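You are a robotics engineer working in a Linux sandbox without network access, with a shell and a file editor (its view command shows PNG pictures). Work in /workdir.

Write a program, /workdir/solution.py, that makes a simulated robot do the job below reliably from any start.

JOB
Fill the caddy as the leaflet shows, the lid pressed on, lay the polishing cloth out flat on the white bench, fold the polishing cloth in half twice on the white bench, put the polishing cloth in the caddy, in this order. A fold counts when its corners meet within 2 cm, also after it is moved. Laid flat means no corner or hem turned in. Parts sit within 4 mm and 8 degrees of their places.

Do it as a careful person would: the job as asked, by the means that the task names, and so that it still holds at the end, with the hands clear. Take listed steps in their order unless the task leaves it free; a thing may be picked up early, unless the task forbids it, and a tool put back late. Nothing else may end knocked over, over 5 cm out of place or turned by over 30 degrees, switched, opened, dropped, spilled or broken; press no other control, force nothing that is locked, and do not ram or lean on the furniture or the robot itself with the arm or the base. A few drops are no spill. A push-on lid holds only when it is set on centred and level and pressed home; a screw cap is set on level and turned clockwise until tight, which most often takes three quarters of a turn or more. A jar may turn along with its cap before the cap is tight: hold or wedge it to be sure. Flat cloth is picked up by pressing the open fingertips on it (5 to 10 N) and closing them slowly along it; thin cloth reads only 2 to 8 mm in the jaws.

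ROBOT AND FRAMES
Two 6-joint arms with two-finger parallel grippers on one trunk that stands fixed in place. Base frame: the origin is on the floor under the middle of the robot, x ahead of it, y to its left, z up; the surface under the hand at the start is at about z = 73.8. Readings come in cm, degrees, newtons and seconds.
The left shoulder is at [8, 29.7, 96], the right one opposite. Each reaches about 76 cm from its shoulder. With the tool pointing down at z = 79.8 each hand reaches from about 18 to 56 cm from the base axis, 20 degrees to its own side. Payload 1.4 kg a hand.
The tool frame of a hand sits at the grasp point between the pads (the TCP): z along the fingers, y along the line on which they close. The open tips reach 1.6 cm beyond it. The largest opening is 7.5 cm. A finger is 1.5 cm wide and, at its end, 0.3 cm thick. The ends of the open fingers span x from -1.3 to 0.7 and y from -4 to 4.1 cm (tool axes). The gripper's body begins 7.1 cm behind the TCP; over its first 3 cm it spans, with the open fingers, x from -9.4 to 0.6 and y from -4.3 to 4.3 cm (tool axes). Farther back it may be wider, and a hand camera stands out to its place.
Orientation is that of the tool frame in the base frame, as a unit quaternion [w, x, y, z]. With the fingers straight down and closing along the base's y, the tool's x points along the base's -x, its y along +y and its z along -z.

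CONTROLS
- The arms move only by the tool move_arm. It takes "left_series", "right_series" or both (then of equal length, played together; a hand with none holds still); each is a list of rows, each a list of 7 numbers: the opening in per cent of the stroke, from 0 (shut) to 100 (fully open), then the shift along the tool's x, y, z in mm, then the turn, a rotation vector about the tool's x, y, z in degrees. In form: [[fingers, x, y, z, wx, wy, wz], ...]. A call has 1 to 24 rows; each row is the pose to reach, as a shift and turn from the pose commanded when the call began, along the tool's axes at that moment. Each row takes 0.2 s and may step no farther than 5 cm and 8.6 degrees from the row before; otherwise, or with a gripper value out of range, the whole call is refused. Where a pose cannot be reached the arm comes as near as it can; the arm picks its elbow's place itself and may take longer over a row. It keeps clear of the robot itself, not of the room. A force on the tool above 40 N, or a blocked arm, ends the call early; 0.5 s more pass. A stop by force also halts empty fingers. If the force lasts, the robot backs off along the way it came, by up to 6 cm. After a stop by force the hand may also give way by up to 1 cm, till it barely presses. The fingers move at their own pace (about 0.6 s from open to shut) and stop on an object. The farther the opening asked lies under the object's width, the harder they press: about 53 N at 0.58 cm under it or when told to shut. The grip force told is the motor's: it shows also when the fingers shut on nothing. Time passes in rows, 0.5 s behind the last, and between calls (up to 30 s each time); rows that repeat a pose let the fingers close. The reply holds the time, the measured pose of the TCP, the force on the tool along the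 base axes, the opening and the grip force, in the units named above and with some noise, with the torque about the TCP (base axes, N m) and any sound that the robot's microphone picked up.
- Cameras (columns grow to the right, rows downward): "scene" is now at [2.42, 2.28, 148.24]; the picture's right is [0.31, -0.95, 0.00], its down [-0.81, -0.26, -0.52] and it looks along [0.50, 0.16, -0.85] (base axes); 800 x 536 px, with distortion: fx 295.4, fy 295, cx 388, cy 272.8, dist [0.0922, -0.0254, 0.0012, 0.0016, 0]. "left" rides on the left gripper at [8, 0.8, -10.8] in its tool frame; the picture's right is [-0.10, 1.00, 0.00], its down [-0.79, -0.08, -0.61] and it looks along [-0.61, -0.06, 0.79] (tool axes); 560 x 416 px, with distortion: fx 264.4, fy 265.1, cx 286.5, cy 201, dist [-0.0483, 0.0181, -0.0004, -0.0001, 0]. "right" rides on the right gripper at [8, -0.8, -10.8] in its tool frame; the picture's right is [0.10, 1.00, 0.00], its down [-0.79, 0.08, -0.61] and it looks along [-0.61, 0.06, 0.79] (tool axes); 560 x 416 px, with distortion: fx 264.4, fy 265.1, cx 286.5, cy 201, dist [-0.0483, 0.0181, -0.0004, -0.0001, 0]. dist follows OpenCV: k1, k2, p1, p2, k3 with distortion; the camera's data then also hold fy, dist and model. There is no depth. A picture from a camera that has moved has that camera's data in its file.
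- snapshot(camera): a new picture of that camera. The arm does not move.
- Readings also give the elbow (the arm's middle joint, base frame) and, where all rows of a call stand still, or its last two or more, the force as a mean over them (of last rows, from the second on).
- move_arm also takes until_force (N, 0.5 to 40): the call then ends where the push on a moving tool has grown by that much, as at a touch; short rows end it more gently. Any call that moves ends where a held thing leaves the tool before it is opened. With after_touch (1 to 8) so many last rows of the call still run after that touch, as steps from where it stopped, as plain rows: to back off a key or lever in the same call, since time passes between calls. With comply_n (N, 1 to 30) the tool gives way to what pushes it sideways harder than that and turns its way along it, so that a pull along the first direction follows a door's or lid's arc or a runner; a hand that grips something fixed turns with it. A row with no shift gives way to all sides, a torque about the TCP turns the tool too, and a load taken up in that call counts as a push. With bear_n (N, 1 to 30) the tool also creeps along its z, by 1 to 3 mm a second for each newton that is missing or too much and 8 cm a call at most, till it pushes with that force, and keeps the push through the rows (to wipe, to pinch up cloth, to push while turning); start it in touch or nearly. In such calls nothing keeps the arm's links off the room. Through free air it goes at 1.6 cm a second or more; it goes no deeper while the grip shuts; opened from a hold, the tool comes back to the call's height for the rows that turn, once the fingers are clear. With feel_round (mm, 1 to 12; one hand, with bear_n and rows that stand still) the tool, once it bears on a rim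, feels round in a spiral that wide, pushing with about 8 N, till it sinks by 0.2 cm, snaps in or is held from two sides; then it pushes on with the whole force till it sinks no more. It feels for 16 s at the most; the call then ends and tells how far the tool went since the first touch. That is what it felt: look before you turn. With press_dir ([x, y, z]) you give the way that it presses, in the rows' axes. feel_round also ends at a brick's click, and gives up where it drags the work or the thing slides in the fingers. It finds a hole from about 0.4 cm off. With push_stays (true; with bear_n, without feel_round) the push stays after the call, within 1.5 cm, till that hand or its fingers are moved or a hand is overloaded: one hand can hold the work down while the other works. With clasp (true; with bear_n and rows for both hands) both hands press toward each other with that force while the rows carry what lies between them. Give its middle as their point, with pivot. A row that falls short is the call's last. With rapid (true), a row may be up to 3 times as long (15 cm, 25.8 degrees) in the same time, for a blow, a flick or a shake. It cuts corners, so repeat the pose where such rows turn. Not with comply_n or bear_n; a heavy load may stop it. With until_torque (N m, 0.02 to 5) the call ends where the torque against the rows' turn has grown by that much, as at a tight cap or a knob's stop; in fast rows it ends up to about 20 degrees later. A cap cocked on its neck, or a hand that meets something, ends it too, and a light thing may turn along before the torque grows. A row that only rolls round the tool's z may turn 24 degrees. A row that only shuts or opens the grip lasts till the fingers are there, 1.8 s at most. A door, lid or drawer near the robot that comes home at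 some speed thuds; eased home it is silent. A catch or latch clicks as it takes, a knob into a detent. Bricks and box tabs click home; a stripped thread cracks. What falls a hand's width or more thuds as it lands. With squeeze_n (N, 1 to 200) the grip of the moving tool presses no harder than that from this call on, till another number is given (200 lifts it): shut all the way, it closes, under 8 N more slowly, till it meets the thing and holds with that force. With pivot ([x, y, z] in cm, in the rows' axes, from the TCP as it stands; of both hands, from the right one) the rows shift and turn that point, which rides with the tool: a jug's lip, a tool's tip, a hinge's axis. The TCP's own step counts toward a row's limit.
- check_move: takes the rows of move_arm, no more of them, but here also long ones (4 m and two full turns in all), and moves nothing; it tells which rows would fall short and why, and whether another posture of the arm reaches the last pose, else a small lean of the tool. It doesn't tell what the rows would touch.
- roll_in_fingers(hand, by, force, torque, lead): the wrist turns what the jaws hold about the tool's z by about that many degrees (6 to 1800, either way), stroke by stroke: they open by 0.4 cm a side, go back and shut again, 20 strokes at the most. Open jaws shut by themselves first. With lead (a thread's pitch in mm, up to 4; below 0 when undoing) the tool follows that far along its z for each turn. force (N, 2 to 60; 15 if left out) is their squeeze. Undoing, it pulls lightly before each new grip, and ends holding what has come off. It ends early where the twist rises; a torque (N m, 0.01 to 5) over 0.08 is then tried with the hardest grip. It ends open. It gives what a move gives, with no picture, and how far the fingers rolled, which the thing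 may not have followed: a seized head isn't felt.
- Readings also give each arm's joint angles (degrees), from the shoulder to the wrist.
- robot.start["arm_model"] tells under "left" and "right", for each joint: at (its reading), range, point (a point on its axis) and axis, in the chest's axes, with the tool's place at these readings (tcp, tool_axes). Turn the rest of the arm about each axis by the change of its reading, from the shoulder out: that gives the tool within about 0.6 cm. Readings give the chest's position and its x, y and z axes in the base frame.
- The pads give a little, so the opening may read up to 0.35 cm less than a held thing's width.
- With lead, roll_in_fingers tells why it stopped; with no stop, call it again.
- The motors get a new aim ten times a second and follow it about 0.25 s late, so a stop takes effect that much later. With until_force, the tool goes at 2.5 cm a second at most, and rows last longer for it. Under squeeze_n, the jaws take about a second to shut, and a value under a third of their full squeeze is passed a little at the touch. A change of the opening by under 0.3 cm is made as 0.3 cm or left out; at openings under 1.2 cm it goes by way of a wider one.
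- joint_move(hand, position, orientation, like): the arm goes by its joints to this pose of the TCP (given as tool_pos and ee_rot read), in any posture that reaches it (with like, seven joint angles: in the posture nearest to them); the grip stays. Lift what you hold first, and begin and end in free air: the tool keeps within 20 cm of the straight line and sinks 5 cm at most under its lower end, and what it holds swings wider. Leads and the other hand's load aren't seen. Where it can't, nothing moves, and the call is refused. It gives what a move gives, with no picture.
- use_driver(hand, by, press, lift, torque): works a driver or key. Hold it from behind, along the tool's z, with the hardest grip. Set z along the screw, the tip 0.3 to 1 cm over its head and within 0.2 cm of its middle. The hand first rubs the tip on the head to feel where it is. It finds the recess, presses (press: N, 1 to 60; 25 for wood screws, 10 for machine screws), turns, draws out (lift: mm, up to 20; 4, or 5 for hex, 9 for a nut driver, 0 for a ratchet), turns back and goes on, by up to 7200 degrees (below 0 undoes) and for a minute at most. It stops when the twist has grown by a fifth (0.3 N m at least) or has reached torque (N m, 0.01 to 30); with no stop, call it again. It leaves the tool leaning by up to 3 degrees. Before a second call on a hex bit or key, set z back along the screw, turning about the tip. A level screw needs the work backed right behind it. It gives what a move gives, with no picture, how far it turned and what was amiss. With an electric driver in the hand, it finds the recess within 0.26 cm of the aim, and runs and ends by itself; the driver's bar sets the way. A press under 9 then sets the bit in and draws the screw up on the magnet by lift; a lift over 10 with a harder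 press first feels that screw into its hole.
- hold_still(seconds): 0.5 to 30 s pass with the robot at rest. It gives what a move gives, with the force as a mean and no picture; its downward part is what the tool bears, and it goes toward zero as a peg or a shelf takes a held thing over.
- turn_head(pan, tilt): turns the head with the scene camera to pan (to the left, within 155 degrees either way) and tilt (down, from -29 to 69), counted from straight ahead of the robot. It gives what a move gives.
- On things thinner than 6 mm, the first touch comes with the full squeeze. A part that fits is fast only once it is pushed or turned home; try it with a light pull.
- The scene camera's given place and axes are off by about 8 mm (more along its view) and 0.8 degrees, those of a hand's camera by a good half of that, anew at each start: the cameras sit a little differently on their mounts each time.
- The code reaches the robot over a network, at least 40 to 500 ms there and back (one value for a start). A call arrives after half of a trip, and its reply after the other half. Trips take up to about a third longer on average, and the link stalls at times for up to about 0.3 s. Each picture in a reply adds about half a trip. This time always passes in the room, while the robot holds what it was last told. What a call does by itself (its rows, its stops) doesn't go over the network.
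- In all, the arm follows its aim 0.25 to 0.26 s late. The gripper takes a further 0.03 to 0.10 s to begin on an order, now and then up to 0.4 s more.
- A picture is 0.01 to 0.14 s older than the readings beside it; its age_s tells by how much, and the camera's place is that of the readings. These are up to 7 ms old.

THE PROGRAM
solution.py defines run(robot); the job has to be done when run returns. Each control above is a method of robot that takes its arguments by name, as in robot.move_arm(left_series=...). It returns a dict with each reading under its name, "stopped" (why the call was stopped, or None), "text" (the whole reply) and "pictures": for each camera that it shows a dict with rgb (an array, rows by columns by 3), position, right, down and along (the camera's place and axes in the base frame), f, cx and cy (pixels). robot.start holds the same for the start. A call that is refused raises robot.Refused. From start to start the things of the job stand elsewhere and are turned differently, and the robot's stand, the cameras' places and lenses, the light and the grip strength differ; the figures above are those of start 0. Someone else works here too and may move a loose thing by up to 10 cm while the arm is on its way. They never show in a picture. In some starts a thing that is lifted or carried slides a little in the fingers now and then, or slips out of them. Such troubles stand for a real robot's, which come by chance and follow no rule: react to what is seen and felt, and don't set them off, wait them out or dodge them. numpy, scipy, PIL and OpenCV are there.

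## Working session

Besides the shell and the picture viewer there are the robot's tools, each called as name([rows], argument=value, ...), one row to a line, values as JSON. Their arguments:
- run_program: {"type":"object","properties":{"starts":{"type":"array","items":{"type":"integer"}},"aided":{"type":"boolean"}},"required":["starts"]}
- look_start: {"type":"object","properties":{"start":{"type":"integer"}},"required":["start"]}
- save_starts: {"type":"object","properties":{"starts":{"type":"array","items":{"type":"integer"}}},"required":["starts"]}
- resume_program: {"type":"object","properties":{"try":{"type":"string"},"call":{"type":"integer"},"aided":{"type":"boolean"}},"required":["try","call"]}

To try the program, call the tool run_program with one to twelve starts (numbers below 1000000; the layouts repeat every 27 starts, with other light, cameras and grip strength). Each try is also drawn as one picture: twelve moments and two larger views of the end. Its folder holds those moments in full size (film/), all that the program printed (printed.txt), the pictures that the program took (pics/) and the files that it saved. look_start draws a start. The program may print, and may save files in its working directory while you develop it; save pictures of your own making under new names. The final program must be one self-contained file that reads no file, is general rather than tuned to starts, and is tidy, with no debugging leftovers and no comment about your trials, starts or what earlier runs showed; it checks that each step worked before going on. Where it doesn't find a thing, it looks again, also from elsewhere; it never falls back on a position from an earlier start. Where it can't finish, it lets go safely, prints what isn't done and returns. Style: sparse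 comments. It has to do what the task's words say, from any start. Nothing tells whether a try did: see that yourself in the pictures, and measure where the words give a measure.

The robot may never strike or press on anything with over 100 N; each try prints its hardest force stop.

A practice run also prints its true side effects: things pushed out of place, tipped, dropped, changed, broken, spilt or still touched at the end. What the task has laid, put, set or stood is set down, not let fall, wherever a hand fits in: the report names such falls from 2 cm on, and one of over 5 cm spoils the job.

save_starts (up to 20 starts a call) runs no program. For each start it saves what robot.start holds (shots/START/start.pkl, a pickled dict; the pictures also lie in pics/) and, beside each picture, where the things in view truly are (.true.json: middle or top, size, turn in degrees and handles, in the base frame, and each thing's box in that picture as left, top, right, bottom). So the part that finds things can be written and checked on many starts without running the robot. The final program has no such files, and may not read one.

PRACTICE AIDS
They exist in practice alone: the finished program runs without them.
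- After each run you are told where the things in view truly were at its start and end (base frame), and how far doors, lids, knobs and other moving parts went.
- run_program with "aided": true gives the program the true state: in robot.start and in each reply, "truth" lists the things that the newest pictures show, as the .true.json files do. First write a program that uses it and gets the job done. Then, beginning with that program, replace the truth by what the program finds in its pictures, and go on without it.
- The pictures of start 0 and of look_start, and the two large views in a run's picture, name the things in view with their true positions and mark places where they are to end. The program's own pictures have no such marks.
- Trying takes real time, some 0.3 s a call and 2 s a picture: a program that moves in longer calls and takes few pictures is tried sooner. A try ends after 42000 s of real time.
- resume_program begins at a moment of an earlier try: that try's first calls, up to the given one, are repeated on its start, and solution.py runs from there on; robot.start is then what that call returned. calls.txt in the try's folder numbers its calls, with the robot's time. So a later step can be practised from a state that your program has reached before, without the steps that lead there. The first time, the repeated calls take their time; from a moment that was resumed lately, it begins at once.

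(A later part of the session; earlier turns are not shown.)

```bash
cd /workdir/dev && cat outline.py cdbg.py debug.py lib.py lg ft.py sh.py mkstate.py c6.py
```

```text
# ---------------------------------------------------------------- the cloth's outline

CLOTH_SIDE = 29.7
LEVEL = np.array([1.0, 1.0, 0.0])


def left_of(v):
    return np.cross(UP, v)


class Vertex:
    """A tip of the outline; square tells how much it looks like a free corner of the cloth."""

    def __init__(self, index, point, inward, square):
        self.index, self.point, self.inward, self.square = index, point, inward, square

    def corner(self, other):
        """As one end of a hem that runs to the other vertex."""
        along = unit(other.point - self.point)
        return Corner(self.point, along, left_of(along) * np.sign(left_of(along) @ self.inward))


class Corner:
    """A square corner, with the ways along one of its hems and inward from that hem."""

    def __init__(self, point, along, inward):
        self.point, self.along, self.inward = point, along, inward

    def at(self, along, inward, up=0.0):
        return self.point + self.along * along + self.inward * inward + UP * up

    def turned(self):
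        return Corner(self.point, self.inward, self.along)


class Outline:
    """The cloth's rim in one picture, laid onto a level plane; it runs anticlockwise."""

    CELL, STEP = 0.125, 0.25

    def __init__(self, view, plane, half, bare):
        self.plane, self.half = plane, np.array(half, float)
        grid = plane_grid(plane, half, self.CELL)
        px = view.project(grid)
        self.known = view.shows(px) & (apply(inv(view.T), grid)[..., 2] > 1) & (sample(np.float32(bare), px) > 0.5)
        r, g, b = cv2.split(view.smooth / view.white.astype(np.float32))
        rich = (np.minimum(r, g) - b) / (0.5 * (r + g) + 0.04)
        rough = cloth_mask(view, bare & view.clear)
        full = np.median(rich[rough]) if rough.any() else 1.0
        near = cv2.dilate(np.uint8(rough), np.ones((5, 5), np.uint8))
        self.mask = ndimage.binary_fill_holes((sample(rich * near, px) > 0.42 * full) & self.known)
        self.area = self.mask.sum() * self.CELL ** 2
        self.inside = cv2.distanceTransform(np.uint8(np.pad(self.known, 1)), cv2.DIST_L2, 3)[1:-1, 1:-1] * self.CELL
        rims = cv2.findContours(np.uint8(self.mask), cv2.RETR_EXTERNAL, cv2.CHAIN_APPROX_NONE)[0]
        self.rims = [self.trace(rim) for rim in sorted(rims, key=cv2.contourArea, reverse=True) if len(rim) > 50]
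        self.points, self.seen = self.rims[0] if self.rims else (np.zeros((0, 3)), np.zeros(0, bool))

    def trace(self, rim):
        cells = rim[::-1 if cv2.contourArea(rim, True) > 0 else 1, 0, ::-1].astype(float)
        cells = ndimage.gaussian_filter1d(cells, 1.2, axis=0, mode="wrap")
        run = np.r_[0, np.cumsum(norm(np.diff(cells, axis=0)))] * self.CELL
        cells = np.column_stack([np.interp(np.arange(0, run[-1], self.STEP), run, c) for c in cells.T])
        return self.place(cells), sample(self.inside, cells[:, ::-1]) > 0.4

    def place(self, cells):
        return apply(self.plane, np.c_[cells * self.CELL - self.half, np.zeros(len(cells))])

    def share(self, points):
        """How many of these points show, and how many of those show cloth, as shares."""
        px = ((apply(inv(self.plane), points)[:, :2] + self.half) / self.CELL)[:, ::-1]
        known = sample(self.inside, px) > 0.2
        return known.mean(), (sample(np.float32(self.mask), px) * known).sum() / max(known.sum(), 1)

    def stretch(self, index, first, last):
        return self.points[(index + np.arange(round(first / self.STEP), round(last / self.STEP) + 1)) % len(self.points)]

    def vertices(self):
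        P, found = self.points, []
        legs = [unit(np.roll(P, -k * 10, 0) - P) for k in (1, -1)]
        bend = np.degrees(np.arctan2(np.cross(legs[0], legs[1])[:, 2], (legs[0] * legs[1]).sum(1))) % 360
        for i in np.flatnonzero((bend == ndimage.minimum_filter1d(bend, 17, mode="wrap")) & (bend < 145) & self.seen):
            ahead, behind = self.stretch(i, 0.75, 6), self.stretch(i, -6, -0.75)[::-1]
            ways = [unit(leg[-1] - leg[0]) for leg in (ahead, behind)]
            crooked = max(np.abs((leg - leg[0]) @ left_of(way)).max() for leg, way in zip((ahead, behind), ways))
            angle = np.degrees(np.arccos(ways[0] @ ways[1]))
            flaws = ((angle - 90) / 16) ** 2 + ((bend[i] - 94) / 18) ** 2 + (crooked / 0.4) ** 2
            found.append(Vertex(i, P[i], unit(legs[0][i] + legs[1][i]), 1 / (1 + flaws)))
        return found

    def bulge(self, a, b):
        """How far the rim strays from the straight line between two vertices."""
        count = len(self.points)
        between = self.points[(a.index + np.linspace(0, wrap(b.index - a.index, count), 40).astype(int)) % count]
        return np.abs((between - a.point) @ left_of(unit(b.point - a.point))).max()

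    def quad(self):
        """The corners, anticlockwise, of the four straight sides that fit the rim best."""
        P, normals, offsets = self.points, [], []
        way = unit(np.roll(P, -8, 0) - np.roll(P, 8, 0))
        yaw = np.degrees(np.angle(np.exp(4j * np.arctan2(way[:, 1], way[:, 0])).sum())) / 4
        for along in map(toward, yaw + np.arange(0, 360, 90)):
            x, y = (P[way @ along >= min(0.8, np.sort(way @ along)[-3])] @ axis for axis in (along, left_of(along)))
            slope, offset = 0.0, np.median(y)
            for scale in (1.0, 0.5, 0.3):
                slope, offset = np.polyfit(x, y, 1, w=1 / np.hypot(scale, y - slope * x - offset))
            normals.append((left_of(along) - slope * along)[:2])
            offsets.append(offset)
        return np.array([np.r_[np.linalg.pinv([normals[k - 1], normals[k]]) @ [offsets[k - 1], offsets[k]], P[0, 2]] for k in range(4)])

    def hems(self):
        """Each side's two corners, anticlockwise."""
        quad = self.quad()
        return [(Corner(a, unit(b - a), left_of(unit(b - a))), Corner(b, unit(a - b), left_of(unit(b - a))))
                for a, b in zip(quad, np.roll(quad, -1, 0))]

    def hem(self, side):
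        return min(self.hems(), key=lambda ends: ends[0].inward @ side)

    def flaw(self, sides):
        """Over 1 if this isn't the flat cloth, halved once toward each of the sides."""
        hems = self.hems()
        wrong = [norm(a.point - b.point) - CLOTH_SIDE / (1 + any(abs(a.along @ side) > 0.7 for side in sides)) for a, b in hems]
        lack = spatial.distance.cdist([a.point for a, _ in hems], self.points).min(1).max()
        stray = np.abs(np.min([(self.points - a.point) @ a.inward for a, _ in hems], 0)).max()
        dbg("flaw", self, wrong, lack, stray)
        return max(np.abs(wrong).max() / 1.3, lack / 1.4, stray / 1.3)

    def tip(self, point, inward, within=3.5):
        """The outermost seen point of the rim near this one, or None."""
        best = None
        for P, seen in self.rims:
            depth = (P - point) @ inward
            peak = depth == ndimage.minimum_filter1d(depth, 17, mode="wrap")
            for p in P[peak & ndimage.minimum_filter1d(seen, 3, mode="wrap") & (norm((P - point) * LEVEL) < within)]:
                best = p if best is None or norm(p - point) < norm(best - point) else best
        return best

    def corner(self, near):
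        """Finds a square corner again by its hem and, if that shows, its other edge; or gives None."""
        if not self.rims:
            return None
        P = np.vstack([P[seen] for P, seen in self.rims])
        N = np.vstack([left_of(unit(np.roll(P, -3, 0) - np.roll(P, 3, 0)))[seen] for P, seen in self.rims])
        point, legs = near.point, np.array([near.along, near.inward])
        for band in (6.0, 3.5, 2.0, 1.0, 0.6, 0.5):
            local = (P - point) @ legs.T
            rows, misses = [np.diag([0.05, 0.05, 6.0])], [np.zeros(3)]
            for k in (0, 1):
                on = (np.abs(local[:, 1 - k]) < band) & (N @ legs[1 - k] > 0.9)
                on &= (local[:, k] > 1 - band) & (local[:, k] < 9)
                on &= on.sum() >= 5
                if not k and not on.any():
                    return None
                weight = 1 / np.hypot(1, local[on, k] / 4) / np.hypot(1, 3 * local[on, 1 - k] / band)
                turn = local[on, k] * (left_of(legs[k]) @ legs[1 - k])
                rows.append(np.c_[np.tile(legs[1 - k, :2], (on.sum(), 1)), turn] * weight[:, None])
                misses.append(local[on, 1 - k] * weight)
            dx, dy, turn = np.linalg.lstsq(np.vstack(rows), np.concatenate(misses), rcond=None)[0]
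            point, legs = point + [dx, dy, 0], legs @ rot_z(np.degrees(turn)).T
        return Corner(point, *legs)


def _DL(rig, p):
    a = apply(inv(rig.bench), p); return np.round(np.stack([a[..., 0] + BENCH_HALF[0], BENCH_HALF[1] - a[..., 1], a[..., 2]], -1), 1)
def _corners(rig):
    c = _D.truth.get('polishing cloth')
    if not c or 'own_corners' not in c: return None
    return np.array(c['own_corners']) + apply(rig.world.place('caddy'), UP * 1.5) - _D.truth['caddy']['centre']
def _meet(P):
    if P is None: return ''
    D = spatial.distance.cdist(P, P)
    return 'MEET %s all %.1f' % (np.round(min([D[0, 1], D[2, 3]], [D[0, 3], D[1, 2]], key=max), 1), D.max())
def dbg_flaw(o, *m): o.measures = m
def dbg_cloth(rig, o, sides):
    v = _D.view; S = 6
    d, l = np.meshgrid(np.arange(47, -3, -1 / S), np.arange(-1, 64, 1 / S), indexing='ij')
    im = sample(v.rgb, v.project(apply(rig.bench, np.stack([d - BENCH_HALF[0], BENCH_HALF[1] - l, 0 * d], -1))))
    def px(p): a = _DL(rig, v.at_height(v.project(p), rig.world.level)); return np.array([int((a[1] + 1) * S), int((47 - a[0]) * S)])
    for t in o.vertices(): cv2.putText(im, '%.0f' % (100 * t.square), tuple(px(t.point - t.inward * 2) + [-8, 4]), 0, 0.45, (255, 0, 0), 1)
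    P = _corners(rig); f = o.flaw(sides)
    for k, p in enumerate(P if P is not None else []):
        cv2.circle(im, tuple(px(p)), 2, (0, 0, 255), -1); cv2.putText(im, str(k), tuple(px(p) + [3, -3]), 0, 0.4, (0, 0, 255), 1)
    dbg('image', rig, 'top', im)
    say('CLOTH', len(sides), 'area %.2f' % (o.area / CLOTH_SIDE ** 2), 'flaw', float(f), *[np.round(m, 1) for m in o.measures if f < 3], *(('open', _D.truth['polishing cloth']['lies_open'], np.round(P[:, 2] - rig.world.level, 1) if f < 3 else '', _meet(P) if sides else '') if P is not None else ()))
    if f < 1.5 or not getattr(_D, 'once', 0): _D.once = 1; dbg('stage', rig, 's%d' % _D.calls); _D.notes.pop()
    _D.notes.append('%s%.0f' % ('aFG'[len(sides)], 100 * o.area / CLOTH_SIDE ** 2))
    _D.n = getattr(_D, 'n', 0) + 1
    if _D.n > globals().get('MAXN', 99) or (globals().get('STRICT') and sides and f > 1): raise KeyError('enough')
def dbg_close(rig, v, o): o.view = v
def dbg_corner(rig, o, c, f):
    im = sample(o.view.rgb, o.view.project(plane_grid(o.plane, o.half, o.CELL)))
    def px(p): return tuple(np.round((apply(inv(o.plane), p)[:2] + o.half) / o.CELL).astype(int)[::-1].tolist())
    cv2.circle(im, px(c.point), 2, (255, 0, 0), -1)
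    for leg in (f.along, f.inward) if f else []: cv2.line(im, px(f.point), px(f.point + 6 * leg), (0, 0, 255), 1)
    P = _corners(rig); b = ''; A = np.array([c.along, c.inward, UP])
    if P is not None and f:
        low = P[P[:, 2] < rig.world.level + 2.5]; b = (f.point - low[np.argmin(norm((low - f.point) * LEVEL))]) if len(low) else np.zeros(3)
        _D.bias = {**getattr(_D, 'bias', {}), o.view.hand: b * LEVEL * (norm(b * LEVEL) < 2)}; b = np.round(A @ b, 1)
    say('  corner', f and np.round(A @ (f.point - c.point), 1)[:2], 'seen-true', b)
    cv2.imwrite('k%03d.jpg' % _D.calls, im[::-1, ::-1, ::-1])
def dbg_hold(rig, value, cost, hold): say('  hold', float(value), float(cost), *['%s %s %.2f' % (h[0], _DL(rig, t.point)[:2], getattr(t, 'square', 9)) for h, t in hold.items()])
def _ways(rig, ways): return ['%s %s>%s roll %.0f>%.0f tilt %d bank %d lean %s' % (h[0], *[_DL(rig, s[:3])[:2].round().astype(int) for s in w[[0, -1]]], *[s[3] - heading(s[:3] - arm_root(h)) for s in w[[0, -1]]], w[0, 4], w[-1, 5], rig.reach(h, w[-1])[1]) for h, w in (ways or {}).items()]
def dbg_lay(rig, cost, ways): say('  lay', float(cost), *_ways(rig, ways))
def dbg_half(rig, h): _D.half = '%.1f/%.0f' % (rig.gap(h), rig.state[h + '_finger_force'])
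def dbg_pinch(rig, h, gap, s): say('  pinch', h, _D.half, gap, s.round()); _D.pinches = getattr(_D, 'pinches', []) + [gap]
def _fmt(v): return '[' + ' '.join('%.1f' % x for x in v) + ']'
def dbg_mates(rig, mates): _D.mates = mates
def dbg_down(rig, mates):
    _D.mates = mates = mates or _D.mates
    for h, m in mates.items() if globals().get('DOWN') else []:
        v = rig.look(h); cv2.imwrite('p%03d.jpg' % _D.calls, v.rgb[:, :, ::-1]); P = _corners(rig); t = rig.tips(h); A = np.array([m.along, m.inward, UP])
        if P is None: continue
        near = [k for k in range(4) if norm((P[k] - t) * LEVEL) < 11 and P[k, 2] > t[2] - 14]
        say('  DOWN', h[0], 'z %.1f' % (t[2] - rig.world.level), rig.gap(h), *['%d%s' % (k, np.round(A @ (P[k] + getattr(_D, 'bias', {}).get(h, 0) - rig.grounded(t)), 1)) for k in near], _meet(P) if len(near) > 1 else '')
def dbg_end(rig):
    rig.look(); say('END', _meet(_corners(rig))); _D.notes.append(_meet(_corners(rig)))


import time as _time, pickle as _pickle, os as _os, traceback as _tb
np.set_printoptions(precision=2, suppress=True, linewidth=200)
_N = {'tin':'beeswax tin','lid':'tin lid','brush':'round wax brush','flask':'small oil flask','cork':'cork block','stand':'brush stand','caddy':'caddy','cloth':'polishing cloth'}
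class _D:
    log = None; calls = 0; truth = {}; clock = 0; replies = []; last = {}; notes = []; mates = {}
class Spy:
    def __init__(self, robot):
        self.r = robot; self.start = robot.start; self.Refused = robot.Refused; self.note(robot.start, 'start', {})
    def note(self, r, name, k):
        t = r.get('truth')
        for x in ((t['things'] if isinstance(t, dict) else t) if t else []):
            _D.truth[x['name'] + ('_top' if 'top' in x else '')] = x
        _D.clock = r.get('clock', _D.clock); _D.last = r
        slim = {a: b for a, b in r.items() if a not in ('pictures', 'text')}
        slim['pictures'] = {c: {a: b for a, b in p.items() if a != 'rgb'} for c, p in r.get('pictures', {}).items()}
        _D.replies.append((name, k, slim))
        odd = {a: b for a, b in slim.items() if b and not a.startswith(('left_', 'right_', 'chest', 'head', 'clock', 'truth', 'pictures', 'arm_model')) and 'joints allow' not in a and 'stops so far' not in a}
        if odd and _D.calls > getattr(_D, 'quiet', 0): _D.quiet = _D.calls + 6 * ('stopped' not in odd); say('  !', str(odd).replace(' hand out of reach, approached as far as the arm can', '')[:110])
    def __getattr__(self, name):
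        def f(**k):
            if _time.time() - _D.t0 > globals().get('LIMIT', 3000): raise KeyError('time')
            r = getattr(self.r, name)(**k); _D.calls += 1; self.note(r, name, k); return r
        return f
def say(*a):
    if _D.log is None: _D.log = open('log.txt', 'w')
    print('%d %.0fs' % (_D.calls, _D.clock), *[('%.2f' % x if isinstance(x, float) else x) for x in a], file=_D.log, flush=True)
def _err(rig, name):
    t = _D.truth.get(_N.get(name))
    if t is None or name not in rig.world.on: return ''
    return 'err %s' % (apply(rig.world.place(name), UP * SHAPES[name].height / 2) - t['centre'])
def dbg(kind, rig, *a):
    if kind == 'follow':
        paths, why = a
        say('    follow', *['%s n%d %s' % (h[0], len(p), rig.q[h] - p[-1][0]) for h, p in paths.items()], why or '')
    elif kind == 'look':
        a[0].n = _D.calls; _D.view = a[0]
        _D.replies[-1][2]['view'] = dict(T=a[0].T, white=getattr(a[0], 'white', None), q=dict(rig.q), bench=rig.bench if 'bench' in rig.world.slot else None, tools={h: rig.tool(h) for h in HANDS}, gaps={h: rig.gap(h) for h in HANDS}, clear=np.packbits(a[0].clear), things={n: rig.world.place(n) for n in rig.world.on})
    elif kind == 'observe':
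        view, name, support = a
        say('   obs', view.hand, name, float(support), _err(rig, name))
        if support < 0.62:
            im = view.rgb.copy(); im[~view.clear] //= 2
            for p in np.round(edge_pixels(view, SHAPES[name], inv(view.T) @ rig.world.place(name))[1]).astype(int): im[p[1]:p[1] + 2, p[0]:p[0] + 2] = (255, 0, 255)
            cv2.imwrite('o%03d_%s.jpg' % (view.n, name), im[:, :, ::-1])
    elif kind == 'track': say('  track', a[0].hand, a[1], float(a[2]), a[3] is not None and a[3][:3, 3], a[3] is not None and a[3][2, 2] < .9 and 'LYING')
    elif kind == 'route': say('   route', a[0], a[1], float(a[2]), a[3])
    elif kind == 'plan':
        b = a[1]; say('PLAN', a[0], float(b[0]), *((b[1], b[2].tilt, b[2].azimuth, b[3], b[4] is not None and b[4][:3, 3]) if len(b) > 2 else a[2:]))
    elif kind == 'at': say('  at', a[1], (rig.tool(a[0]) - a[2])[:3, 3], rig.state[a[0] + '_wrist_force'])
    elif kind == 'align': say('  align', *a)
    elif kind == 'say': say('  ', a[1], rig.tool(a[0])[:3, 3], rig.gap(a[0]), rig.state[a[0] + '_wrist_force'])
    elif kind == 'slip': say('SLIP', a[0]); _D.notes.append('%d:%s' % (_D.calls, a[0]))
    elif kind == 'stage':
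        say('STAGE', *a); _D.notes.append('%s@%d' % (a[0], _D.calls))
        _pickle.dump({k: v.__dict__ if k == 'world' else v for k, v in rig.__dict__.items() if k not in ('robot', 'state')}, open('state_%s.pkl' % a[0], 'wb'))
    elif kind == 'image': cv2.imwrite('c%03d_%s.jpg' % (_D.calls, a[0]), a[1][:, :, ::-1])
    elif 'dbg_' + kind in globals(): globals()['dbg_' + kind](rig, *a)
    else: say(kind, *a)
_run = run
def run(robot):
    t = _D.t0 = _time.time()
    try:
        _run(Spy(robot))
    except Exception:
        say(_tb.format_exc()); print(_tb.format_exc().splitlines()[-1])
    print(' '.join(_D.notes)[-400:], 'real %.0fs' % (_time.time() - t))
    _pickle.dump(_D.replies, open('replies.pkl', 'wb'))
import sys,time,os; sys.path.insert(0,'/workdir/dev')
from util import *
from truth import things
MODS=[m for m in ('kin','view','shapes','body','world','find','rig','parts','outline','hands','cloth','job') if os.path.exists(f'/workdir/dev/{m}.py')]
def dbg(*a,**k): pass
for m in MODS: exec(compile(open(f'/workdir/dev/{m}.py').read(),f'/workdir/dev/{m}.py','exec'))
NAMES={'tin':'beeswax tin','lid':'tin lid','brush':'round wax brush','flask':'small oil flask','cork':'cork block','stand':'brush stand','caddy':'caddy'}
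def joints(st,h):
    a=st[h+'_joint angles'];s=SIDE[h]
    return np.array([-s*a[0],a[1],a[3],a[4],s*(a[5]-90),-s*a[6]])
def mask_robot(v,st):
    B=inv(v.T);m=v.hull(apply(B,SHELF.corners+SHELF_AT),3)
    for h in HANDS:
        q=joints(st,h)
        for a,b,r in limbs(h,q): m|=v.hull(apply(B,np.vstack([a+BALL*(r+.7),b+BALL*(r+.7)])),3)
        for P in gripper_parts(7.5): m|=v.hull(apply(B@fk(h,q),P),5)
    v.clear=~m
def draw(v,shape,T,im,c=(255,0,255)):
    _,px,_=edge_pixels(v,shape,T)
    for p in np.round(px).astype(int): im[p[1],p[0]]=c
def run_dir(n,s): return f'/workdir/runs/{int(n):03d}_start{s}'
_R={}
def replies(d):
    if d not in _R: _R[d]=pickle.load(open(d+'/replies.pkl','rb'))
    return _R[d]
def looks(d): return [k for k,r in enumerate(replies(d)) if r[0]=='snapshot']
def get_view(d,n):
    name,k,r=replies(d)[n];cam=k['camera'];p=dict(r['pictures'][cam])
    F=[f for f in sorted(glob.glob(d+'/pics/*.png'),key=lambda f:int(os.path.basename(f).split('_')[0])) if not os.path.basename(f).startswith('000')]
    L=looks(d);p['rgb']=cv2.imread(F[L.index(n)-len(L)])[:,:,::-1].copy()
    v=View(p);v.hand=None if cam=='scene' else cam;i=v.info=r.get('view');v.n=n
    if i:
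        v.T=i['T'];v.white=i['white'];v.clear=np.unpackbits(i['clear'])[:v.height*v.width].reshape(v.height,v.width)>0
    t=r.get('truth');v.truth={x['name']+('_top' if 'top' in x else ''):x for x in ((t['things'] if isinstance(t,dict) else t) if t else [])}
    return v
#!/bin/bash
# lg run start from to [exclude]
d=$(ls -d /workdir/runs/$(printf %03d $1)_start$2* | head -1)
awk -v a=$3 -v b=$4 '$1+0>=a&&$1+0<=b' $d/log.txt | grep -v "${5:-zzzz}" | cut -c1-${6:-130} | tr -s ' '
import sys,re,glob
n=int(sys.argv[1]); want=sys.argv[2]
for d in sorted(glob.glob(f'/workdir/runs/{n:03d}_start*'),key=lambda d:int(d.split('start')[1])):
    L=[re.sub(' +',' ',l.strip()).replace('[ ','[').replace(' ]',']') for l in open(d+'/log.txt')]
    idx=[i for i,l in enumerate(L) if ' CLOTH ' in l or ' END ' in l]
    for a,b in zip(idx,idx[1:]):
        seg=L[a:b]
        if L[a].split()[3]!=want or not any('DOWN' in l for l in seg): continue
        out=[d.split('start')[1]+':'+L[a].split()[0], 'gaps '+' '.join(l.split()[5] for l in seg if ' pinch ' in l)]
        k=2 if want=='0' else 1
        out+=['st'+l.split('seen-true')[1] for l in seg if 'seen-true' in l][-k:]
        out+=[' '.join(re.findall(r'\d\[[^]]*\]',l))+' |' for l in seg if 'DOWN' in l][-2:]
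        out+=[re.search('MEET.*|$',L[b]).group()[5:]]
        print(*out)
from lib import *
# sh.py cols scale run:start:call,call ...
ims=[]
for a in sys.argv[3:]:
    n,s,c=a.split(':');d=run_dir(n,s)
    for k in c.split(','):
        if '-' in k and k[0].isdigit():
            lo,hi=map(int,k.split('-'));ks=[x for x in looks(d) if lo<=x<=hi]
        elif k.isdigit(): ks=[int(k)]
        else:
            ims+=[label(cv2.imread(f)[:,:,::-1],os.path.basename(f)[:-4]) for f in sorted(glob.glob(f'{d}/{k}*.jpg'))];continue
        for x in ks:
            im=get_view(d,x).rgb
            if im.shape[1]==800: im=im[20:436,120:680]
            ims.append(label(im,f'{s}:{x}'))
montage(ims,int(sys.argv[1]),scale=float(sys.argv[2]))
import sys,pickle,base64,zlib,glob,numpy as np
# mkstate run:start:stage ...  -> dev/state.py
S=[]
for a in sys.argv[1:]:
    n,s,st=a.split(':');d=glob.glob(f'/workdir/runs/{int(n):03d}_start{s}*')[0]
    S.append(pickle.load(open(f'{d}/state_{st}.pkl','rb')))
open('/workdir/dev/state.py','w').write('''

import pickle, base64, zlib
_STATES = %r
def restore(cls, robot):
    rig = cls.__new__(cls); Arms.__init__(rig, robot); q = dict(rig.q)
    s = min(pickle.loads(zlib.decompress(base64.b64decode(_STATES))), key=lambda s: sum(norm(s['q'][h] - q[h]) for h in HANDS))
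    w = World.__new__(World); w.__dict__.update(s.pop('world')); rig.__dict__.update(s); rig.world = w; rig.q = w.q = q
    rig.__dict__.setdefault('stance', {}); rig.__dict__.setdefault('released', [])
    if sum(norm(s['q'][h] - q[h]) for h in HANDS) > 0.3:
        for h in HANDS: rig.synced[h] = False; rig.grip[h] = rig.gap(h); rig.sync(h)
    return rig
''' % base64.b64encode(zlib.compress(pickle.dumps(S))))

def run(robot):
    rig = restore(Folder, robot); rig.sides = []; rig.stale = 0
    rig.pack_cloth()
    rig.park(); rig.look(); say('END', _meet(_corners(rig)))
MAXN = 10; DOWN = 1
```

```bash
cd /workdir/dev && cat body.py rig.py
```

```text
# ---------------------------------------------------------------- the robot's body

STROKE = 7.5
FINGER_OUTLINE = np.array([[0.77, 1.96, -4.86], [0.7, 0.67, -1.58], [0.64, 0.13, 1.55], [0.0, 0, 1.37],
                           [-0.65, 0, 1.26], [-2.12, 0, -0.54], [-4.02, 0, -3.57]])
FINGER_BODY = np.array([[x, y, z] for z, far, thick in (
    (1.4, -0.65, 0.3), (0.6, -1.25, 0.4), (-0.3, -2.0, 0.5), (-1.3, -2.6, 0.7), (-2.4, -3.3, 1.05),
    (-3.6, -4.05, 1.5), (-5.2, -5.1, 2.15), (-7.1, -6.2, 2.3))
    for x in np.linspace(0.72, far, 3 if z > -2 else 5) for y in (0, thick)])
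FINGER_SLIDE = np.vstack([rectangle([-4.3, 0.3, z], [5.1, 2.2]) for z in (-6.8, -9.5)])
PALM = np.array([[x, y, z] for x in np.linspace(-9.4, 0.7, 6) for y in np.linspace(-4.3, 4.3, 5)
                 for z in (-6.9, -10.2) if z > -8 or abs(y) > 4])
CAMERA_SIZE = 1.6
SHELF = Box([23.5, 81, 4])
SHELF_AT = np.array([3.5, 0, 85.6])
BALL = unit([[a, b, c] for a in (-1, 0, 1) for b in (-1, 0, 1) for c in (-1, 0, 1) if a or b or c])


def both_fingers(points, gap):
    return [(points + [0, gap / 2, 0]) * [1, s, 1] for s in (1, -1)]


def gripper_parts(gap):
    return both_fingers(FINGER_BODY, gap) + both_fingers(FINGER_SLIDE, gap) + [PALM]


def tip_drop(R, gap=0.0):
    """How far the lowest point of the fingers lies below the TCP."""
    return -(np.vstack(both_fingers(FINGER_OUTLINE[2:], gap)) @ R[2, :3]).min()


def limbs(hand, q):
    """Upper arm, elbow, forearm, wrist, motor, camera stalk and camera as (end, end, radius)."""
    T, (shoulder, elbow, fore, wrist) = chain(hand, q)
    bend = elbow + rot_z(q[0]) @ rot_y(q[1] + q[2] - 90) @ [5, 0, 5.5]
    motor, foot, lens = apply(T, [[-4.4, 0, -11], [-2, 0, -12.5], [8.6, 0.8 * SIDE[hand], -11.6]])
    return [(shoulder, elbow, 4.2), (elbow, bend, 5.4), (bend, fore, 4.6), (fore, wrist, 4.8),
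            (wrist, motor, 3.4), (foot, lens, 0.8), (lens, lens, CAMERA_SIZE)]


def limb_balls(hand, q):
    a, b, radius = (np.array(v) for v in zip(*limbs(hand, q)))
    t = np.linspace(0, 1, 5)[:, None]
    return (a[:, None] + t * (b - a)[:, None]).reshape(-1, 3), np.repeat(radius, len(t))


def arm_balls(hand, q):
    centres, radii = limb_balls(hand, q)
    return np.c_[np.vstack([centres, apply(fk(hand, q), [[-4.4, 0, -8], [-1, 0, -2]])]), np.r_[radii, 5.5, 2.5]]


def apart(a, b):
    return (spatial.distance.cdist(a[:, :3], b[:, :3]) - a[:, 3:] - b[:, 3]).min()


def row_share(hand, a, b):
    """The step between two sets of joint readings, as a share of the longest row."""
    step = untwist(inv(fk(hand, a)) @ fk(hand, b))
    return max(norm(step[:3]) / 5.0, norm(step[3:]) / 8.6)


class Trouble(Exception):
    """The job can't go on."""


class Slip(Trouble):
    """A step went wrong and may be tried again."""


class Blocked(Slip):
    """A step can't be done with things lying as they do."""


class Arms:
    """Drives the soft joints. Friction makes each trail its order by a slack, which is learnt on the way."""

    STIFFNESS = np.array([1.3, 1.25, 1.3, 0.37, 0.25, 0.25])

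    def __init__(self, robot):
        self.robot = robot
        self.q, self.heard = {}, []
        self.read(robot.start)
        self.order = dict(self.q)
        self.synced = dict.fromkeys(HANDS, False)
        self.way = {hand: np.zeros(6) for hand in HANDS}
        self.lag = {hand: np.c_[np.zeros(6), [0.26, 0.88, 0.56, 0.5, 0.48, 0.38]] for hand in HANDS}
        self.doubt = {hand: np.tile(np.diag([0.1, 0.02]), (6, 1, 1)) for hand in HANDS}
        self.grip = {hand: self.gap(hand) if self.state[hand + "_finger_force"] < 5 else 0.0 for hand in HANDS}

    def read(self, reply):
        if "left_tool_pos" in reply:
            self.state = reply
            for hand in HANDS:
                R = Rotation.from_quat(np.roll(reply[hand + "_ee_rot"], -1)).as_matrix()
                self.q[hand] = ik(hand, pose(R, reply[hand + "_tool_pos"]), False)
        if reply.get("heard"):
            self.heard.append(str(reply["heard"]))
        return reply

    def gap(self, hand):
        return self.state[hand + "_finger_gap"]

    def sync(self, hand):
        """Makes the commanded pose a known one; for a hand in free air."""
        if not self.synced[hand]:
            q = self.q[hand]
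            T = fk(hand, q)
            try:
                reply = self.robot.joint_move(hand=hand, position=T[:3, 3].tolist(),
                                              orientation=np.roll(Rotation.from_matrix(T[:3, :3]).as_quat(), 1).tolist())
            except self.robot.Refused:
                return
            self.read(reply)
            self.order[hand], self.way[hand], self.synced[hand] = q, np.zeros(6), not reply["stopped"]
            self.lag[hand][:, 0] = 0

    def play(self, orders, **options):
        """Plays each hand's (joint orders, opening) rows together. Gives why they ended early, if so."""
        rows = {hand: [(self.order[hand], self.grip[hand])] for hand in orders}
        for k in range(max(map(len, orders.values()))):
            goal = {hand: series[min(k, len(series) - 1)] for hand, series in orders.items()}
            for count in itertools.count(2):
                steps = {hand: np.linspace(rows[hand][-1][0], goal[hand][0], count) for hand in orders}
                if all(row_share(hand, a, b) < 0.93 for hand, qs in steps.items() for a, b in zip(qs, qs[1:])):
                    break
            for hand, qs in steps.items():
                rows[hand] += [(q, goal[hand][1]) for q in qs[1:]]
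        scale = np.repeat([10, 1], 3)
        for first in range(1, max(map(len, rows.values())), 24):
            series = {}
            for hand in orders:
                back = inv(fk(hand, self.order[hand]))
                part = rows[hand][first:first + 24]
                series[hand + "_series"] = [
                    np.r_[np.clip(100 * grip / STROKE, 0, 100), untwist(back @ fk(hand, q)) * scale].tolist()
                    for q, grip in part]
                self.order[hand], self.grip[hand] = part[-1]
            reply = self.read(self.robot.move_arm(**series, **options))
            why = reply["stopped"] or next((f"short: {v}" for k, v in reply.items() if "out of reach" in k), None)
            if why:
                self.synced = dict.fromkeys(HANDS, False)
                for hand in orders:
                    self.order[hand], self.way[hand] = self.q[hand], np.zeros(6)
                return why
        return None

    def follow(self, paths, free=True, **options):
        """Makes the joints themselves follow the rows; learns from where they end up if the hand is free."""
        orders, moved, start = {}, {}, dict(self.q)
        for hand, path in paths.items():
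            at, (sag, slack) = self.q[hand], self.lag[hand].T
            orders[hand], moved[hand] = [], np.zeros(6, bool)
            for q, grip in path:
                going = np.abs(q - at) > 0.04
                self.way[hand] = np.where(going, np.sign(q - at), self.way[hand])
                at = np.where(going, q, at)
                moved[hand] |= going
                orders[hand].append((at + sag + self.way[hand] * slack * np.where(moved[hand], 1, 0.7), grip))
        why = self.play(orders, **options)
        for hand, path in paths.items() if free and not why else []:
            miss, P = path[-1][0] - self.q[hand], self.doubt[hand]
            drift = 0.012 + min(0.003 * norm(self.q[hand] - start[hand]), 0.08) if self.synced[hand] else 1.0
            P += np.array([0.3, 1, 1, 1, 0.4, 0.4])[:, None, None] * np.diag([drift, 0.0003])
            H = np.c_[np.ones(6), self.way[hand]] * moved[hand][:, None]
            spread = (P @ H[..., None])[..., 0]
            gain = spread / ((spread * H).sum(1, keepdims=True) + 0.04 + 0.2 * (self.q[hand][2] < 40))
            self.lag[hand] = np.clip(self.lag[hand] + gain * np.clip(miss, -2.5, 2.5)[:, None], [-3, 0], [3, 1.5])
            self.synced[hand] &= np.abs(miss).max() < 4
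            P -= gain[..., None] * spread[:, None]
        dbg("follow", self, paths, why)
        return why

    def pushing(self, hand, q, force):
        """The orders with which the tool, held at q, pushes with this force."""
        torque = np.degrees(jacobian(hand, q)[:3].T) @ force / 100
        sag, slack = self.lag[hand].T
        return q + sag + torque / self.STIFFNESS + slack * np.clip(torque / self.STIFFNESS, -1, 1) * 0.6


# ---------------------------------------------------------------- looking and moving

class Rig(Arms):
    """The arms and cameras in the room; poses here are true ones, as far as the pictures tell."""

    def __init__(self, robot):
        super().__init__(robot)
        views = {hand: View(robot.snapshot(camera=hand)["pictures"][hand]) for hand in HANDS}
        self.world = World({hand: inv(fk(hand, self.q[hand])) @ views[hand].told for hand in HANDS})
        self.world.q = self.q
        self.white = {}
        self.heap = np.zeros((0, 3))
        self.fingers_seen = {}
        for hand, view in views.items():
            view.hand, view.q = hand, self.q[hand]
            self.fingers_seen[hand] = self.gap(hand) > 7 and self.world.observe_fingers(view, self.gap(hand)) > 0.7

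    @property
    def bench(self):
        return self.world.place("bench")

    def tool(self, hand):
        return self.world.tool(hand, self.q[hand])

    def solve(self, hand, T, strict=True):
        q = ik(hand, T, strict)
        if q is None:
            return None
        q = q - self.world.joint_error(hand, q)
        if strict and ((q < JOINT_MIN) | (q > JOINT_MAX)).any():
            return None
        return np.clip(q, JOINT_MIN, JOINT_MAX)

    def look(self, hand=None):
        camera = hand or "scene"
        view = View(self.robot.snapshot(camera=camera)["pictures"][camera])
        view.hand = hand
        if hand:
            view.q = self.q[hand]
            self.world.arm_moved(hand, view.q)
            if not self.fingers_seen[hand] and self.gap(hand) > 4 and not self.world.riders(hand):
                self.fingers_seen[hand] = self.world.observe_fingers(view, self.gap(hand)) > 0.7
        view.T = self.world.camera(view)
        back = inv(view.T)
        hidden = view.hull(apply(back, SHELF.corners + SHELF_AT), 3) & (hand is None)
        for other in HANDS:
            for points in gripper_parts(self.gap(other)):
                hidden |= view.hull(apply(back @ self.tool(other), points), 4)
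            q = self.q[other] + self.world.joint_error(other, self.q[other])
            for a, b, radius in limbs(other, q) if other != hand else []:
                hidden |= view.hull(apply(back, np.vstack([a + BALL * (radius + 0.7), b + BALL * (radius + 0.7)])), 3)
        view.clear = ~hidden
        if "bench" in self.world.slot:
            self.balance(view)
        dbg("look", self, view)
        return view

    def balance(self, view):
        white, weight = bench_white(view, self.bench, ~self.cover(view, "bench"))
        total, sum_ = self.white.get(view.hand, (1e-3, 1e-3 * np.percentile(view.smooth, 70, axis=(0, 1))))
        self.white[view.hand] = total, sum_ = total + weight, sum_ + weight * white
        view.white = sum_ / total

    def cover(self, view, name):
        """The pixels in which other things stand before this one."""
        def far(thing):
            return norm(self.world.place(thing)[:2, 3] - view.T[:2, 3])

        mask = np.zeros_like(view.clear)
        for other, on in self.world.on.items():
            if other in (name, "leaflet", self.world.on.get(name)) or self.world.on.get(name) in HANDS:
                continue
            if name in ("bench", "caddy") or on in HANDS or far(other) < far(name) - 1:
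                mask |= view.hull(apply(inv(view.T) @ self.world.place(other), SHAPES[other].corners), 2)
        return mask

    def observe(self, view, name, need=0.5, commit=True):
        clear = view.clear
        edge_maps(view)
        view.clear = clear & ~self.cover(view, name)
        support = self.world.observe(view, name, need, commit)
        dbg("observe", self, view, name, support)
        view.clear = clear
        return support

    def in_sight(self, view, name):
        px = view.project(apply(self.world.place(name), np.vstack([P for _, P, _ in SHAPES[name].skin()])))
        return (view.shows(px) * (sample(np.float32(self.cover(view, name)), px) < 0.5)).mean()

    def distance(self, points, skip=(), low=0.0):
        """From points to the walls and to whatever stands on the bench."""
        local = apply(inv(self.bench), points)
        room = np.minimum(BENCH_HALF[0] - local[..., 0], BENCH_HALF[1] - local[..., 1]) - 1.5
        beside = local[..., 1] + BENCH_HALF[1]
        room = np.minimum(room, np.maximum(beside + 1, local[..., 2] - 4))
        room = np.minimum(room, np.maximum(beside + 12, local[..., 2] - 19))
        for name in self.world.on:
            if name in skip or self.world.on[name] in HANDS:
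                continue
            local = apply(inv(self.world.place(name)), points)
            if name == "leaflet":
                top = LEAFLET_FACE[2]
                before = local @ unit([-top[2], 0, top[0]])
                room = np.minimum(room, np.max([before, np.abs(local[..., 1]) - top[1], local[..., 2] - top[2]], 0) - 1)
            else:
                if name == "caddy":
                    in_tray = TRAY_HALF - np.abs(local - TRAY_MIDDLE)[..., :2].max(-1)
                    local[..., 2] += low + np.clip(in_tray, 0, CADDY_TOP - CADDY_FLOOR)
                near = (local[..., 2] ** 2 < 400) & (norm(local[..., :2]) < SHAPES[name].radius + 8)
                room[near] = np.minimum(room[near], SHAPES[name].distance(local[near]))
        if len(self.heap) and "cloth" not in skip:
            room = np.minimum(room, spatial.cKDTree(self.heap).query(points, distance_upper_bound=11)[0] - 2.5)
        return np.minimum(room, 8)

    def room(self, hand, qs, gap, load=None, skip=(), partner=None):
        """The least free space round the arm and its load, for each set of joint readings."""
        qs = [q + self.world.joint_error(hand, q) for q in qs]
        local = np.vstack(gripper_parts(gap))
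        grounded = local[:, 2] > -2
        if load is not None:
            local, grounded = np.vstack([local, load]), np.r_[grounded, np.ones(len(load), bool)]
        balls = [limb_balls(hand, q) for q in qs]
        points = np.array([np.vstack([b, apply(fk(hand, q), local)]) for q, (b, _) in zip(qs, balls)])
        radii = np.r_[balls[0][1], np.zeros(len(local))]
        low = 1.3 * np.r_[0 * balls[0][1], grounded]
        room = (np.minimum(self.distance(points, skip, low), points[..., 2] - self.world.level + low) - radii).min(1)
        outer, size = points[:, 15:], radii[15:] + np.where(radii[15:] == CAMERA_SIZE, 4.0, 1.5)
        own = np.minimum(SHELF.distance(outer - SHELF_AT), norm(outer - arm_root(hand) + UP * 2) - 6) - size
        room = np.minimum(room, own.min(1))
        room = np.minimum(room, (norm(points[..., :2] - [-2, 0]) - radii).min(1) - 6)
        other = OTHER[hand]
        if other not in skip:
            for k, q in enumerate([self.q[other]] * len(qs) if partner is None else partner):
                centres, sizes = limb_balls(other, q)
                jaws = apply(fk(other, q), np.vstack(gripper_parts(self.gap(other)))[::3])
                between = spatial.distance.cdist(points[k], np.vstack([centres, jaws])) - np.r_[sizes, np.ones(len(jaws))]
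                room[k] = min(room[k], (between.min(1) - radii).min() - 3.5)
        return room

    def load(self, hand):
        for name in self.world.riders(hand):
            return apply(inv(self.tool(hand)) @ self.world.place(name), SHAPES[name].corners)
        return None

    def line(self, hand, goal, step=2.0, start=None, ease=True):
        """Joint readings along a straight way."""
        start = self.tool(hand) if start is None else start
        d = untwist(inv(start) @ goal)
        length = max(norm(d[:3]) / step, norm(d[3:]) / (2.2 * step), 0.01)
        t = np.linspace(0, 1, int(np.ceil(length)) + 1)[1:]
        if ease:
            t = np.r_[t[:-1], 1 - 0.25 * t[0], 1]
        return [self.solve(hand, blend(start, goal, k), False) for k in t]

    def go(self, hand, qs, grip=None, **options):
        grip = self.grip[hand] if grip is None else grip
        return self.follow({hand: [(q, grip) for q in qs]}, **options)

    def glide(self, hand, goal, step=1.5, grip=None, **options):
        return self.go(hand, self.line(hand, goal, step), grip, **options)

    def jaws(self, hand, grip, rows=2, **options):
        return self.play({hand: [(self.order[hand], grip)] * rows}, **options)

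    def detours(self, hand, ends):
        """Ways by the joints between two sets of readings, from the lowest to the most roundabout."""
        def through(*stops):
            return np.vstack([np.linspace(a, b, int(np.abs(b - a).max() / 2) + 2) for a, b in zip(stops, stops[1:])])

        for out in (0, 9):
            for height, draw_in in ((0, 0), (8, 0), (12, 0), (16, 0), (20, 0), (25, 0), (25, 0.3), (34, 0.3)):
                sides = []
                for q in ends:
                    T = self.world.tool(hand, q)
                    up = shifted(T, UP * max(0, self.world.level + height - T[2, 3]) + [out * (T[0, 3] < 32), 0, 0])
                    sides.append([q] + self.line(hand, up, 1.5, T, False))
                middle = through(sides[0][-1], sides[1][-1])
                middle += np.outer(np.sin(np.linspace(0, np.pi, len(middle))), [0, -110, 60, 0, 0, 0]) * draw_in
                yield np.vstack([sides[0], middle, sides[1][::-1]])
        dice = np.random.default_rng(0)
        for _ in range(80 * (not self.world.riders(hand))):
            yield through(ends[0], *(0.8 * a + 0.2 * b + dice.normal(0, 18, 6) for a, b in (ends, ends[::-1])), ends[1])

    def route(self, hand, goal, gap, load=None, skip=()):
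        """The first way to the goal that has room to spare, else the one with most room."""
        ends = [self.q[hand], goal]
        tight = self.room(hand, ends, gap, load, skip)
        best = (-np.inf, None)
        for way in self.detours(hand, ends):
            way = np.clip(way, JOINT_MIN, JOINT_MAX)
            tips = np.array([fk(hand, q)[:3, 3] for q in way])
            allowed = np.min([tight[k] + 0.15 * norm(tips - tips[-k]) - 0.3 for k in (0, 1)], 0)
            spare = (self.room(hand, way, gap, load, skip) - np.minimum(allowed, 1.8)).min()
            if spare > best[0]:
                best = (spare, way)
            if spare > 0:
                break
        dbg("route", self, hand, len(best[1]), best[0], tight)
        if best[0] < -1.6:
            raise Blocked(f"the {hand} arm has no free way")
        return thinned(hand, best[1])

    def travel(self, hand, goal, grip=None, load=None, skip=()):
        """Takes a hand to a pose, or to joint readings, round whatever is in its way."""
        goal = goal if goal.ndim == 1 else self.solve(hand, goal, False)
        load = self.load(hand) if load is None else load
        for _ in range(4):
            why = self.go(hand, self.route(hand, goal, max(self.gap(hand), grip or 0), load, skip), grip)
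            if not why and not self.synced[hand] and self.room(hand, [self.q[hand]], self.gap(hand), load)[0] > 1.5:
                self.sync(hand)
            if not why or not why.startswith("short"):
                return why
            # Held off by the robot's own body: lifting the wrist frees the camera.
            self.go(hand, [np.clip(self.q[hand] - [0, 0, 0, 24, 0, 0], JOINT_MIN - 2, JOINT_MAX)])
        return why

    def hides(self, hand, q, watch):
        """The share of the watched points that the arm hides from the head."""
        eye = np.array([2.0, 0.0, 148.0])
        centres, radii = limb_balls(hand, q)
        centres = np.vstack([centres, apply(fk(hand, q), [[-3, 0, -6], [0, 0, -1]])]) - eye
        aside = norm(np.cross(unit(watch - eye)[:, None], centres)) - np.r_[radii, 7, 5]
        return (aside.min(1) < 2.5).mean()

    def park(self, hands=HANDS, watch=None, passing=()):
        """Draws arms back to where they hide least of the watched points, and let the other arm pass."""
        if watch is None:
            watch = plane_grid(self.bench @ pose(p=[-13, 0, 0]), (20, 45), 5).reshape(-1, 3)
        for hand in hands:
            qs = [np.array([heading(self.bench[:3, 0]) + SIDE[hand] * turn, *bend, 0, 0])
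                  for turn in (-25, -10, 5, 25, 50) for bend in ((-48, 100, 80), (-45, 130, 50), (15, 85, 55))]
            qs = [q for q in qs if abs(q[0]) < JOINT_MAX[0]]
            room = self.room(hand, qs, STROKE, skip=[OTHER[hand]])
            cost = [20 * self.hides(hand, q, watch) + max(0, 5 - free) + 0.004 * np.abs(q - self.q[hand]).max()
                    + 0.5 * (q[1] > 0) for q, free in zip(qs, room)]
            for other in passing:
                cost += np.maximum([9 - apart(arm_balls(hand, q), arm_balls(OTHER[hand], other)) for q in qs], 0)
            for k in np.argsort(cost)[:3]:
                with contextlib.suppress(Blocked):
                    if np.abs(qs[k] - self.q[hand]).max() < 5 or not self.travel(hand, qs[k]):
                        break


def thinned(hand, way):
    """As few of the joint readings as make rows of a good length, with a soft end."""
    kept = [way[0]]
    for q, following in zip(way[1:], way[2:]):
        if row_share(hand, kept[-1], following) > 0.82:
            kept.append(q)
    return kept[1:] + [0.25 * kept[-1] + 0.75 * way[-1], way[-1]]
```

```bash
cd /workdir/dev && cat t16.py c5.py util.py ed.py hz.py; nproc; ls ../runs | tr '\n' ' ' | tail -c 1500
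```

```text
from lib import *
import re
# the robot's own stops: where was the arm, by my model?
seen=set()
for d in sorted(glob.glob('/workdir/runs/0[345]*_start*')):
    try: R=replies(d)
    except Exception: continue
    for k,(name,a,r) in enumerate(R):
        for key,v in r.items():
            if 'out of reach' in key and 'would meet' in str(v):
                h=key.split()[0]; q={x:joints(r,x) for x in HANDS}; kind='body' if 'body' in v else 'arm' if 'other arm' in v else v[-60:]
                tag=(d,h,kind,k//25)
                if tag in seen: continue
                seen.add(tag); T=fk(h,q[h]); B=arm_balls(h,q[h])
                if kind=='body':
                    D=SHELF.distance(B[15:,:3]-SHELF_AT)-B[15:,3]; G=SHELF.distance(apply(T,np.vstack(gripper_parts(4)))-SHELF_AT).min()
                    print(d[-11:],k,h[0],kind,np.round(q[h]).astype(int),T[:3,3].round(),'shelf %.1f ball %d grip %.1f root %.1f'%(D.min(),15+D.argmin(),G,(norm(B[15:,:3]-arm_root(h)+UP*2)-6-B[15:,3]).min()))
                elif d[14:17]=='052' and k<480: print(d[-11:],k,h[0],kind,'%.1f'%apart(B,arm_balls(OTHER[h],q[OTHER[h]])))


class Enough(Exception): pass
def run(robot):
    rig = restore(Folder, robot)
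    o = rig.see_cloth(); rig.site = S = rig.find_site()
    stretch = rig.stretch
    def stop(): stretch(); raise Enough
    rig.stretch = stop
    try: rig.first_fold(o)
    except Enough: pass
    A = S[:3, :3].T; home = dict(rig.stance)
    def show(tag):
        v = rig.look('left'); cv2.imwrite('p%03d.jpg' % _D.calls, v.rgb[:, :, ::-1]); P = _corners(rig)
        say(tag, np.round(A @ (P[0] - P[3]), 1), np.round(A @ (P[1] - P[2]), 1), rig.gap('left'), rig.gap('right'))
    def go(pts, **k): rig.carry({h: [moved(home[h], A[0] * x + UP * (z - HANG)) for x, z in pts] for h in HANDS}, **k)
    show('hang')
    for amp in (1.0, 2.0):
        go([(amp * (-1) ** k, HANG) for k in range(8)] + [(0, HANG)], step=4.4); show('shake %.0f' % amp)
    go([(x, HANG) for x in (4, -4, 4, -4, 0)], step=4.4); show('swing')
    go([(0, HANG + z) for z in (2, -2, 2, -2, 2, -2, 0)], step=4.4); show('bob')
    go([(-12, 33), (-10, 30.5)]); show('low')
    go([(0, 28)]); show('drag')
    go([(8, 26)]); show('drag')
    go([(14, 16)]); show('laid')
import cv2,numpy as np,pickle,glob,json,sys
np.set_printoptions(precision=2,suppress=True,linewidth=170)
def montage(ims,cols,out='/workdir/v/a.png',scale=1.0,rgb=True):
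    ims=[cv2.resize(i,None,fx=scale,fy=scale,interpolation=cv2.INTER_AREA if scale<1 else cv2.INTER_CUBIC) for i in ims]
    ims=[i if i.ndim==3 else cv2.cvtColor(i,cv2.COLOR_GRAY2RGB) for i in ims]
    H=max(i.shape[0] for i in ims);W=max(i.shape[1] for i in ims)
    rows=-(-len(ims)//cols)
    m=np.zeros((rows*H,cols*W,3),np.uint8)
    for k,i in enumerate(ims): m[k//cols*H:k//cols*H+i.shape[0],k%cols*W:k%cols*W+i.shape[1]]=i
    cv2.imwrite(out,m[:,:,::-1] if rgb else m)
def label(im,t,y=14,c=(255,0,255)):
    im=np.ascontiguousarray(im); cv2.putText(im,str(t),(3,y),0,0.5,c,1,cv2.LINE_AA); return im
def snaps(path,cam=None):
    return [e for e in pickle.load(open(path,'rb')) if e['name']=='snapshot' and (cam is None or e['k']['camera'] in cam)]
def pic(e): return e['r']['pictures'][e['k']['camera']]
def sub(f,a,b,n=1):
    f='/workdir/dev/'+f; s=open(f).read(); assert s.count(a)>=1,(f,a); open(f,'w').write(s.replace(a,b) if n==0 else s.replace(a,b,n))
def between(f,a,b,new):
    f='/workdir/dev/'+f; s=open(f).read(); i=s.index(a); j=s.index(b,i) if b else len(s); open(f,'w').write(s[:i]+new+s[j:])
from lib import *
import re
# hz.py cols zoom half run pattern starts...  (head views of the cloth at CLOTH lines matching the pattern)
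cols,z,H,n,pat=int(sys.argv[1]),float(sys.argv[2]),int(sys.argv[3]),sys.argv[4],sys.argv[5]
ims=[]
for s in sys.argv[6:]:
    d=run_dir(n,s)
    for l in open(d+'/log.txt'):
        if re.search(pat,l):
            k=int(l.split()[0]); v=get_view(d,k); m=(v.rgb[...,0].astype(int)-v.rgb[...,2]>100)&(v.rgb[...,1].astype(int)-v.rgb[...,2]>85)
            lab,_=ndimage.label(m); m=lab==np.argmax(np.bincount(lab[lab>0])); ys,xs=np.nonzero(m); cx,cy=(xs.min()+xs.max())//2,(ys.min()+ys.max())//2
            t=re.search(r'MEET.*',l)
            ims.append(label(cv2.resize(v.rgb[cy-H:cy+H,cx-H:cx+H],None,fx=z,fy=z,interpolation=cv2.INTER_CUBIC),f'{s}:{k} '+(re.sub(' +',' ',t.group()[5:]) if t else '')))
montage(ims,cols,scale=1)
2
003_start0 005_start0 005_start1 005_start3 005_start5 006_start3 007_start17 007_start18 007_start23 007_start26 008_start26 009_start3 009_start6 010_start3 010_start6 010_start7 011_start3 011_start6 011_start7 012_start3 013_start3 014_start3 015_start6 016_start6 017_start6 018_start6 019_start6 020_start6 021_start6 022_start6 023_start6 024_start6 025_start6 026_start6 027_start6 028_start7 029_start7 030_start7 031_start7 032_start7 033_start7 034_start7 035_start7 036_start7 037_start7 038_start7 039_start7 040_start7 041_start7 042_start7 043_start7 044_start0 044_start10 044_start11 044_start4 044_start8 044_start9 045_start7 046_start0 046_start10 046_start11 046_start14 046_start15 046_start3 046_start4 046_start8 047_start7 048_start7 049_start7 050_start7 051_start7 052_start0 052_start1 052_start10 052_start11 052_start15 052_start3 052_start4 052_start5 052_start6 052_start7 052_start8 052_start9 053_start11 053_start15 053_start3 053_start6 053_start8 053_start9 054_start3 055_start3 056_start28 056_start30 056_start31 056_start33 056_start35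 056_start37 056_start38 056_start42 057_start42 058_start42 059_start42 
```

```bash
cd /workdir/dev && python ft.py 56 1 | cut -c1-260; python ft.py 53 1 | cut -c1-260; python ft.py 56 2 | cut -c1-260
```

```text
(no output)
```

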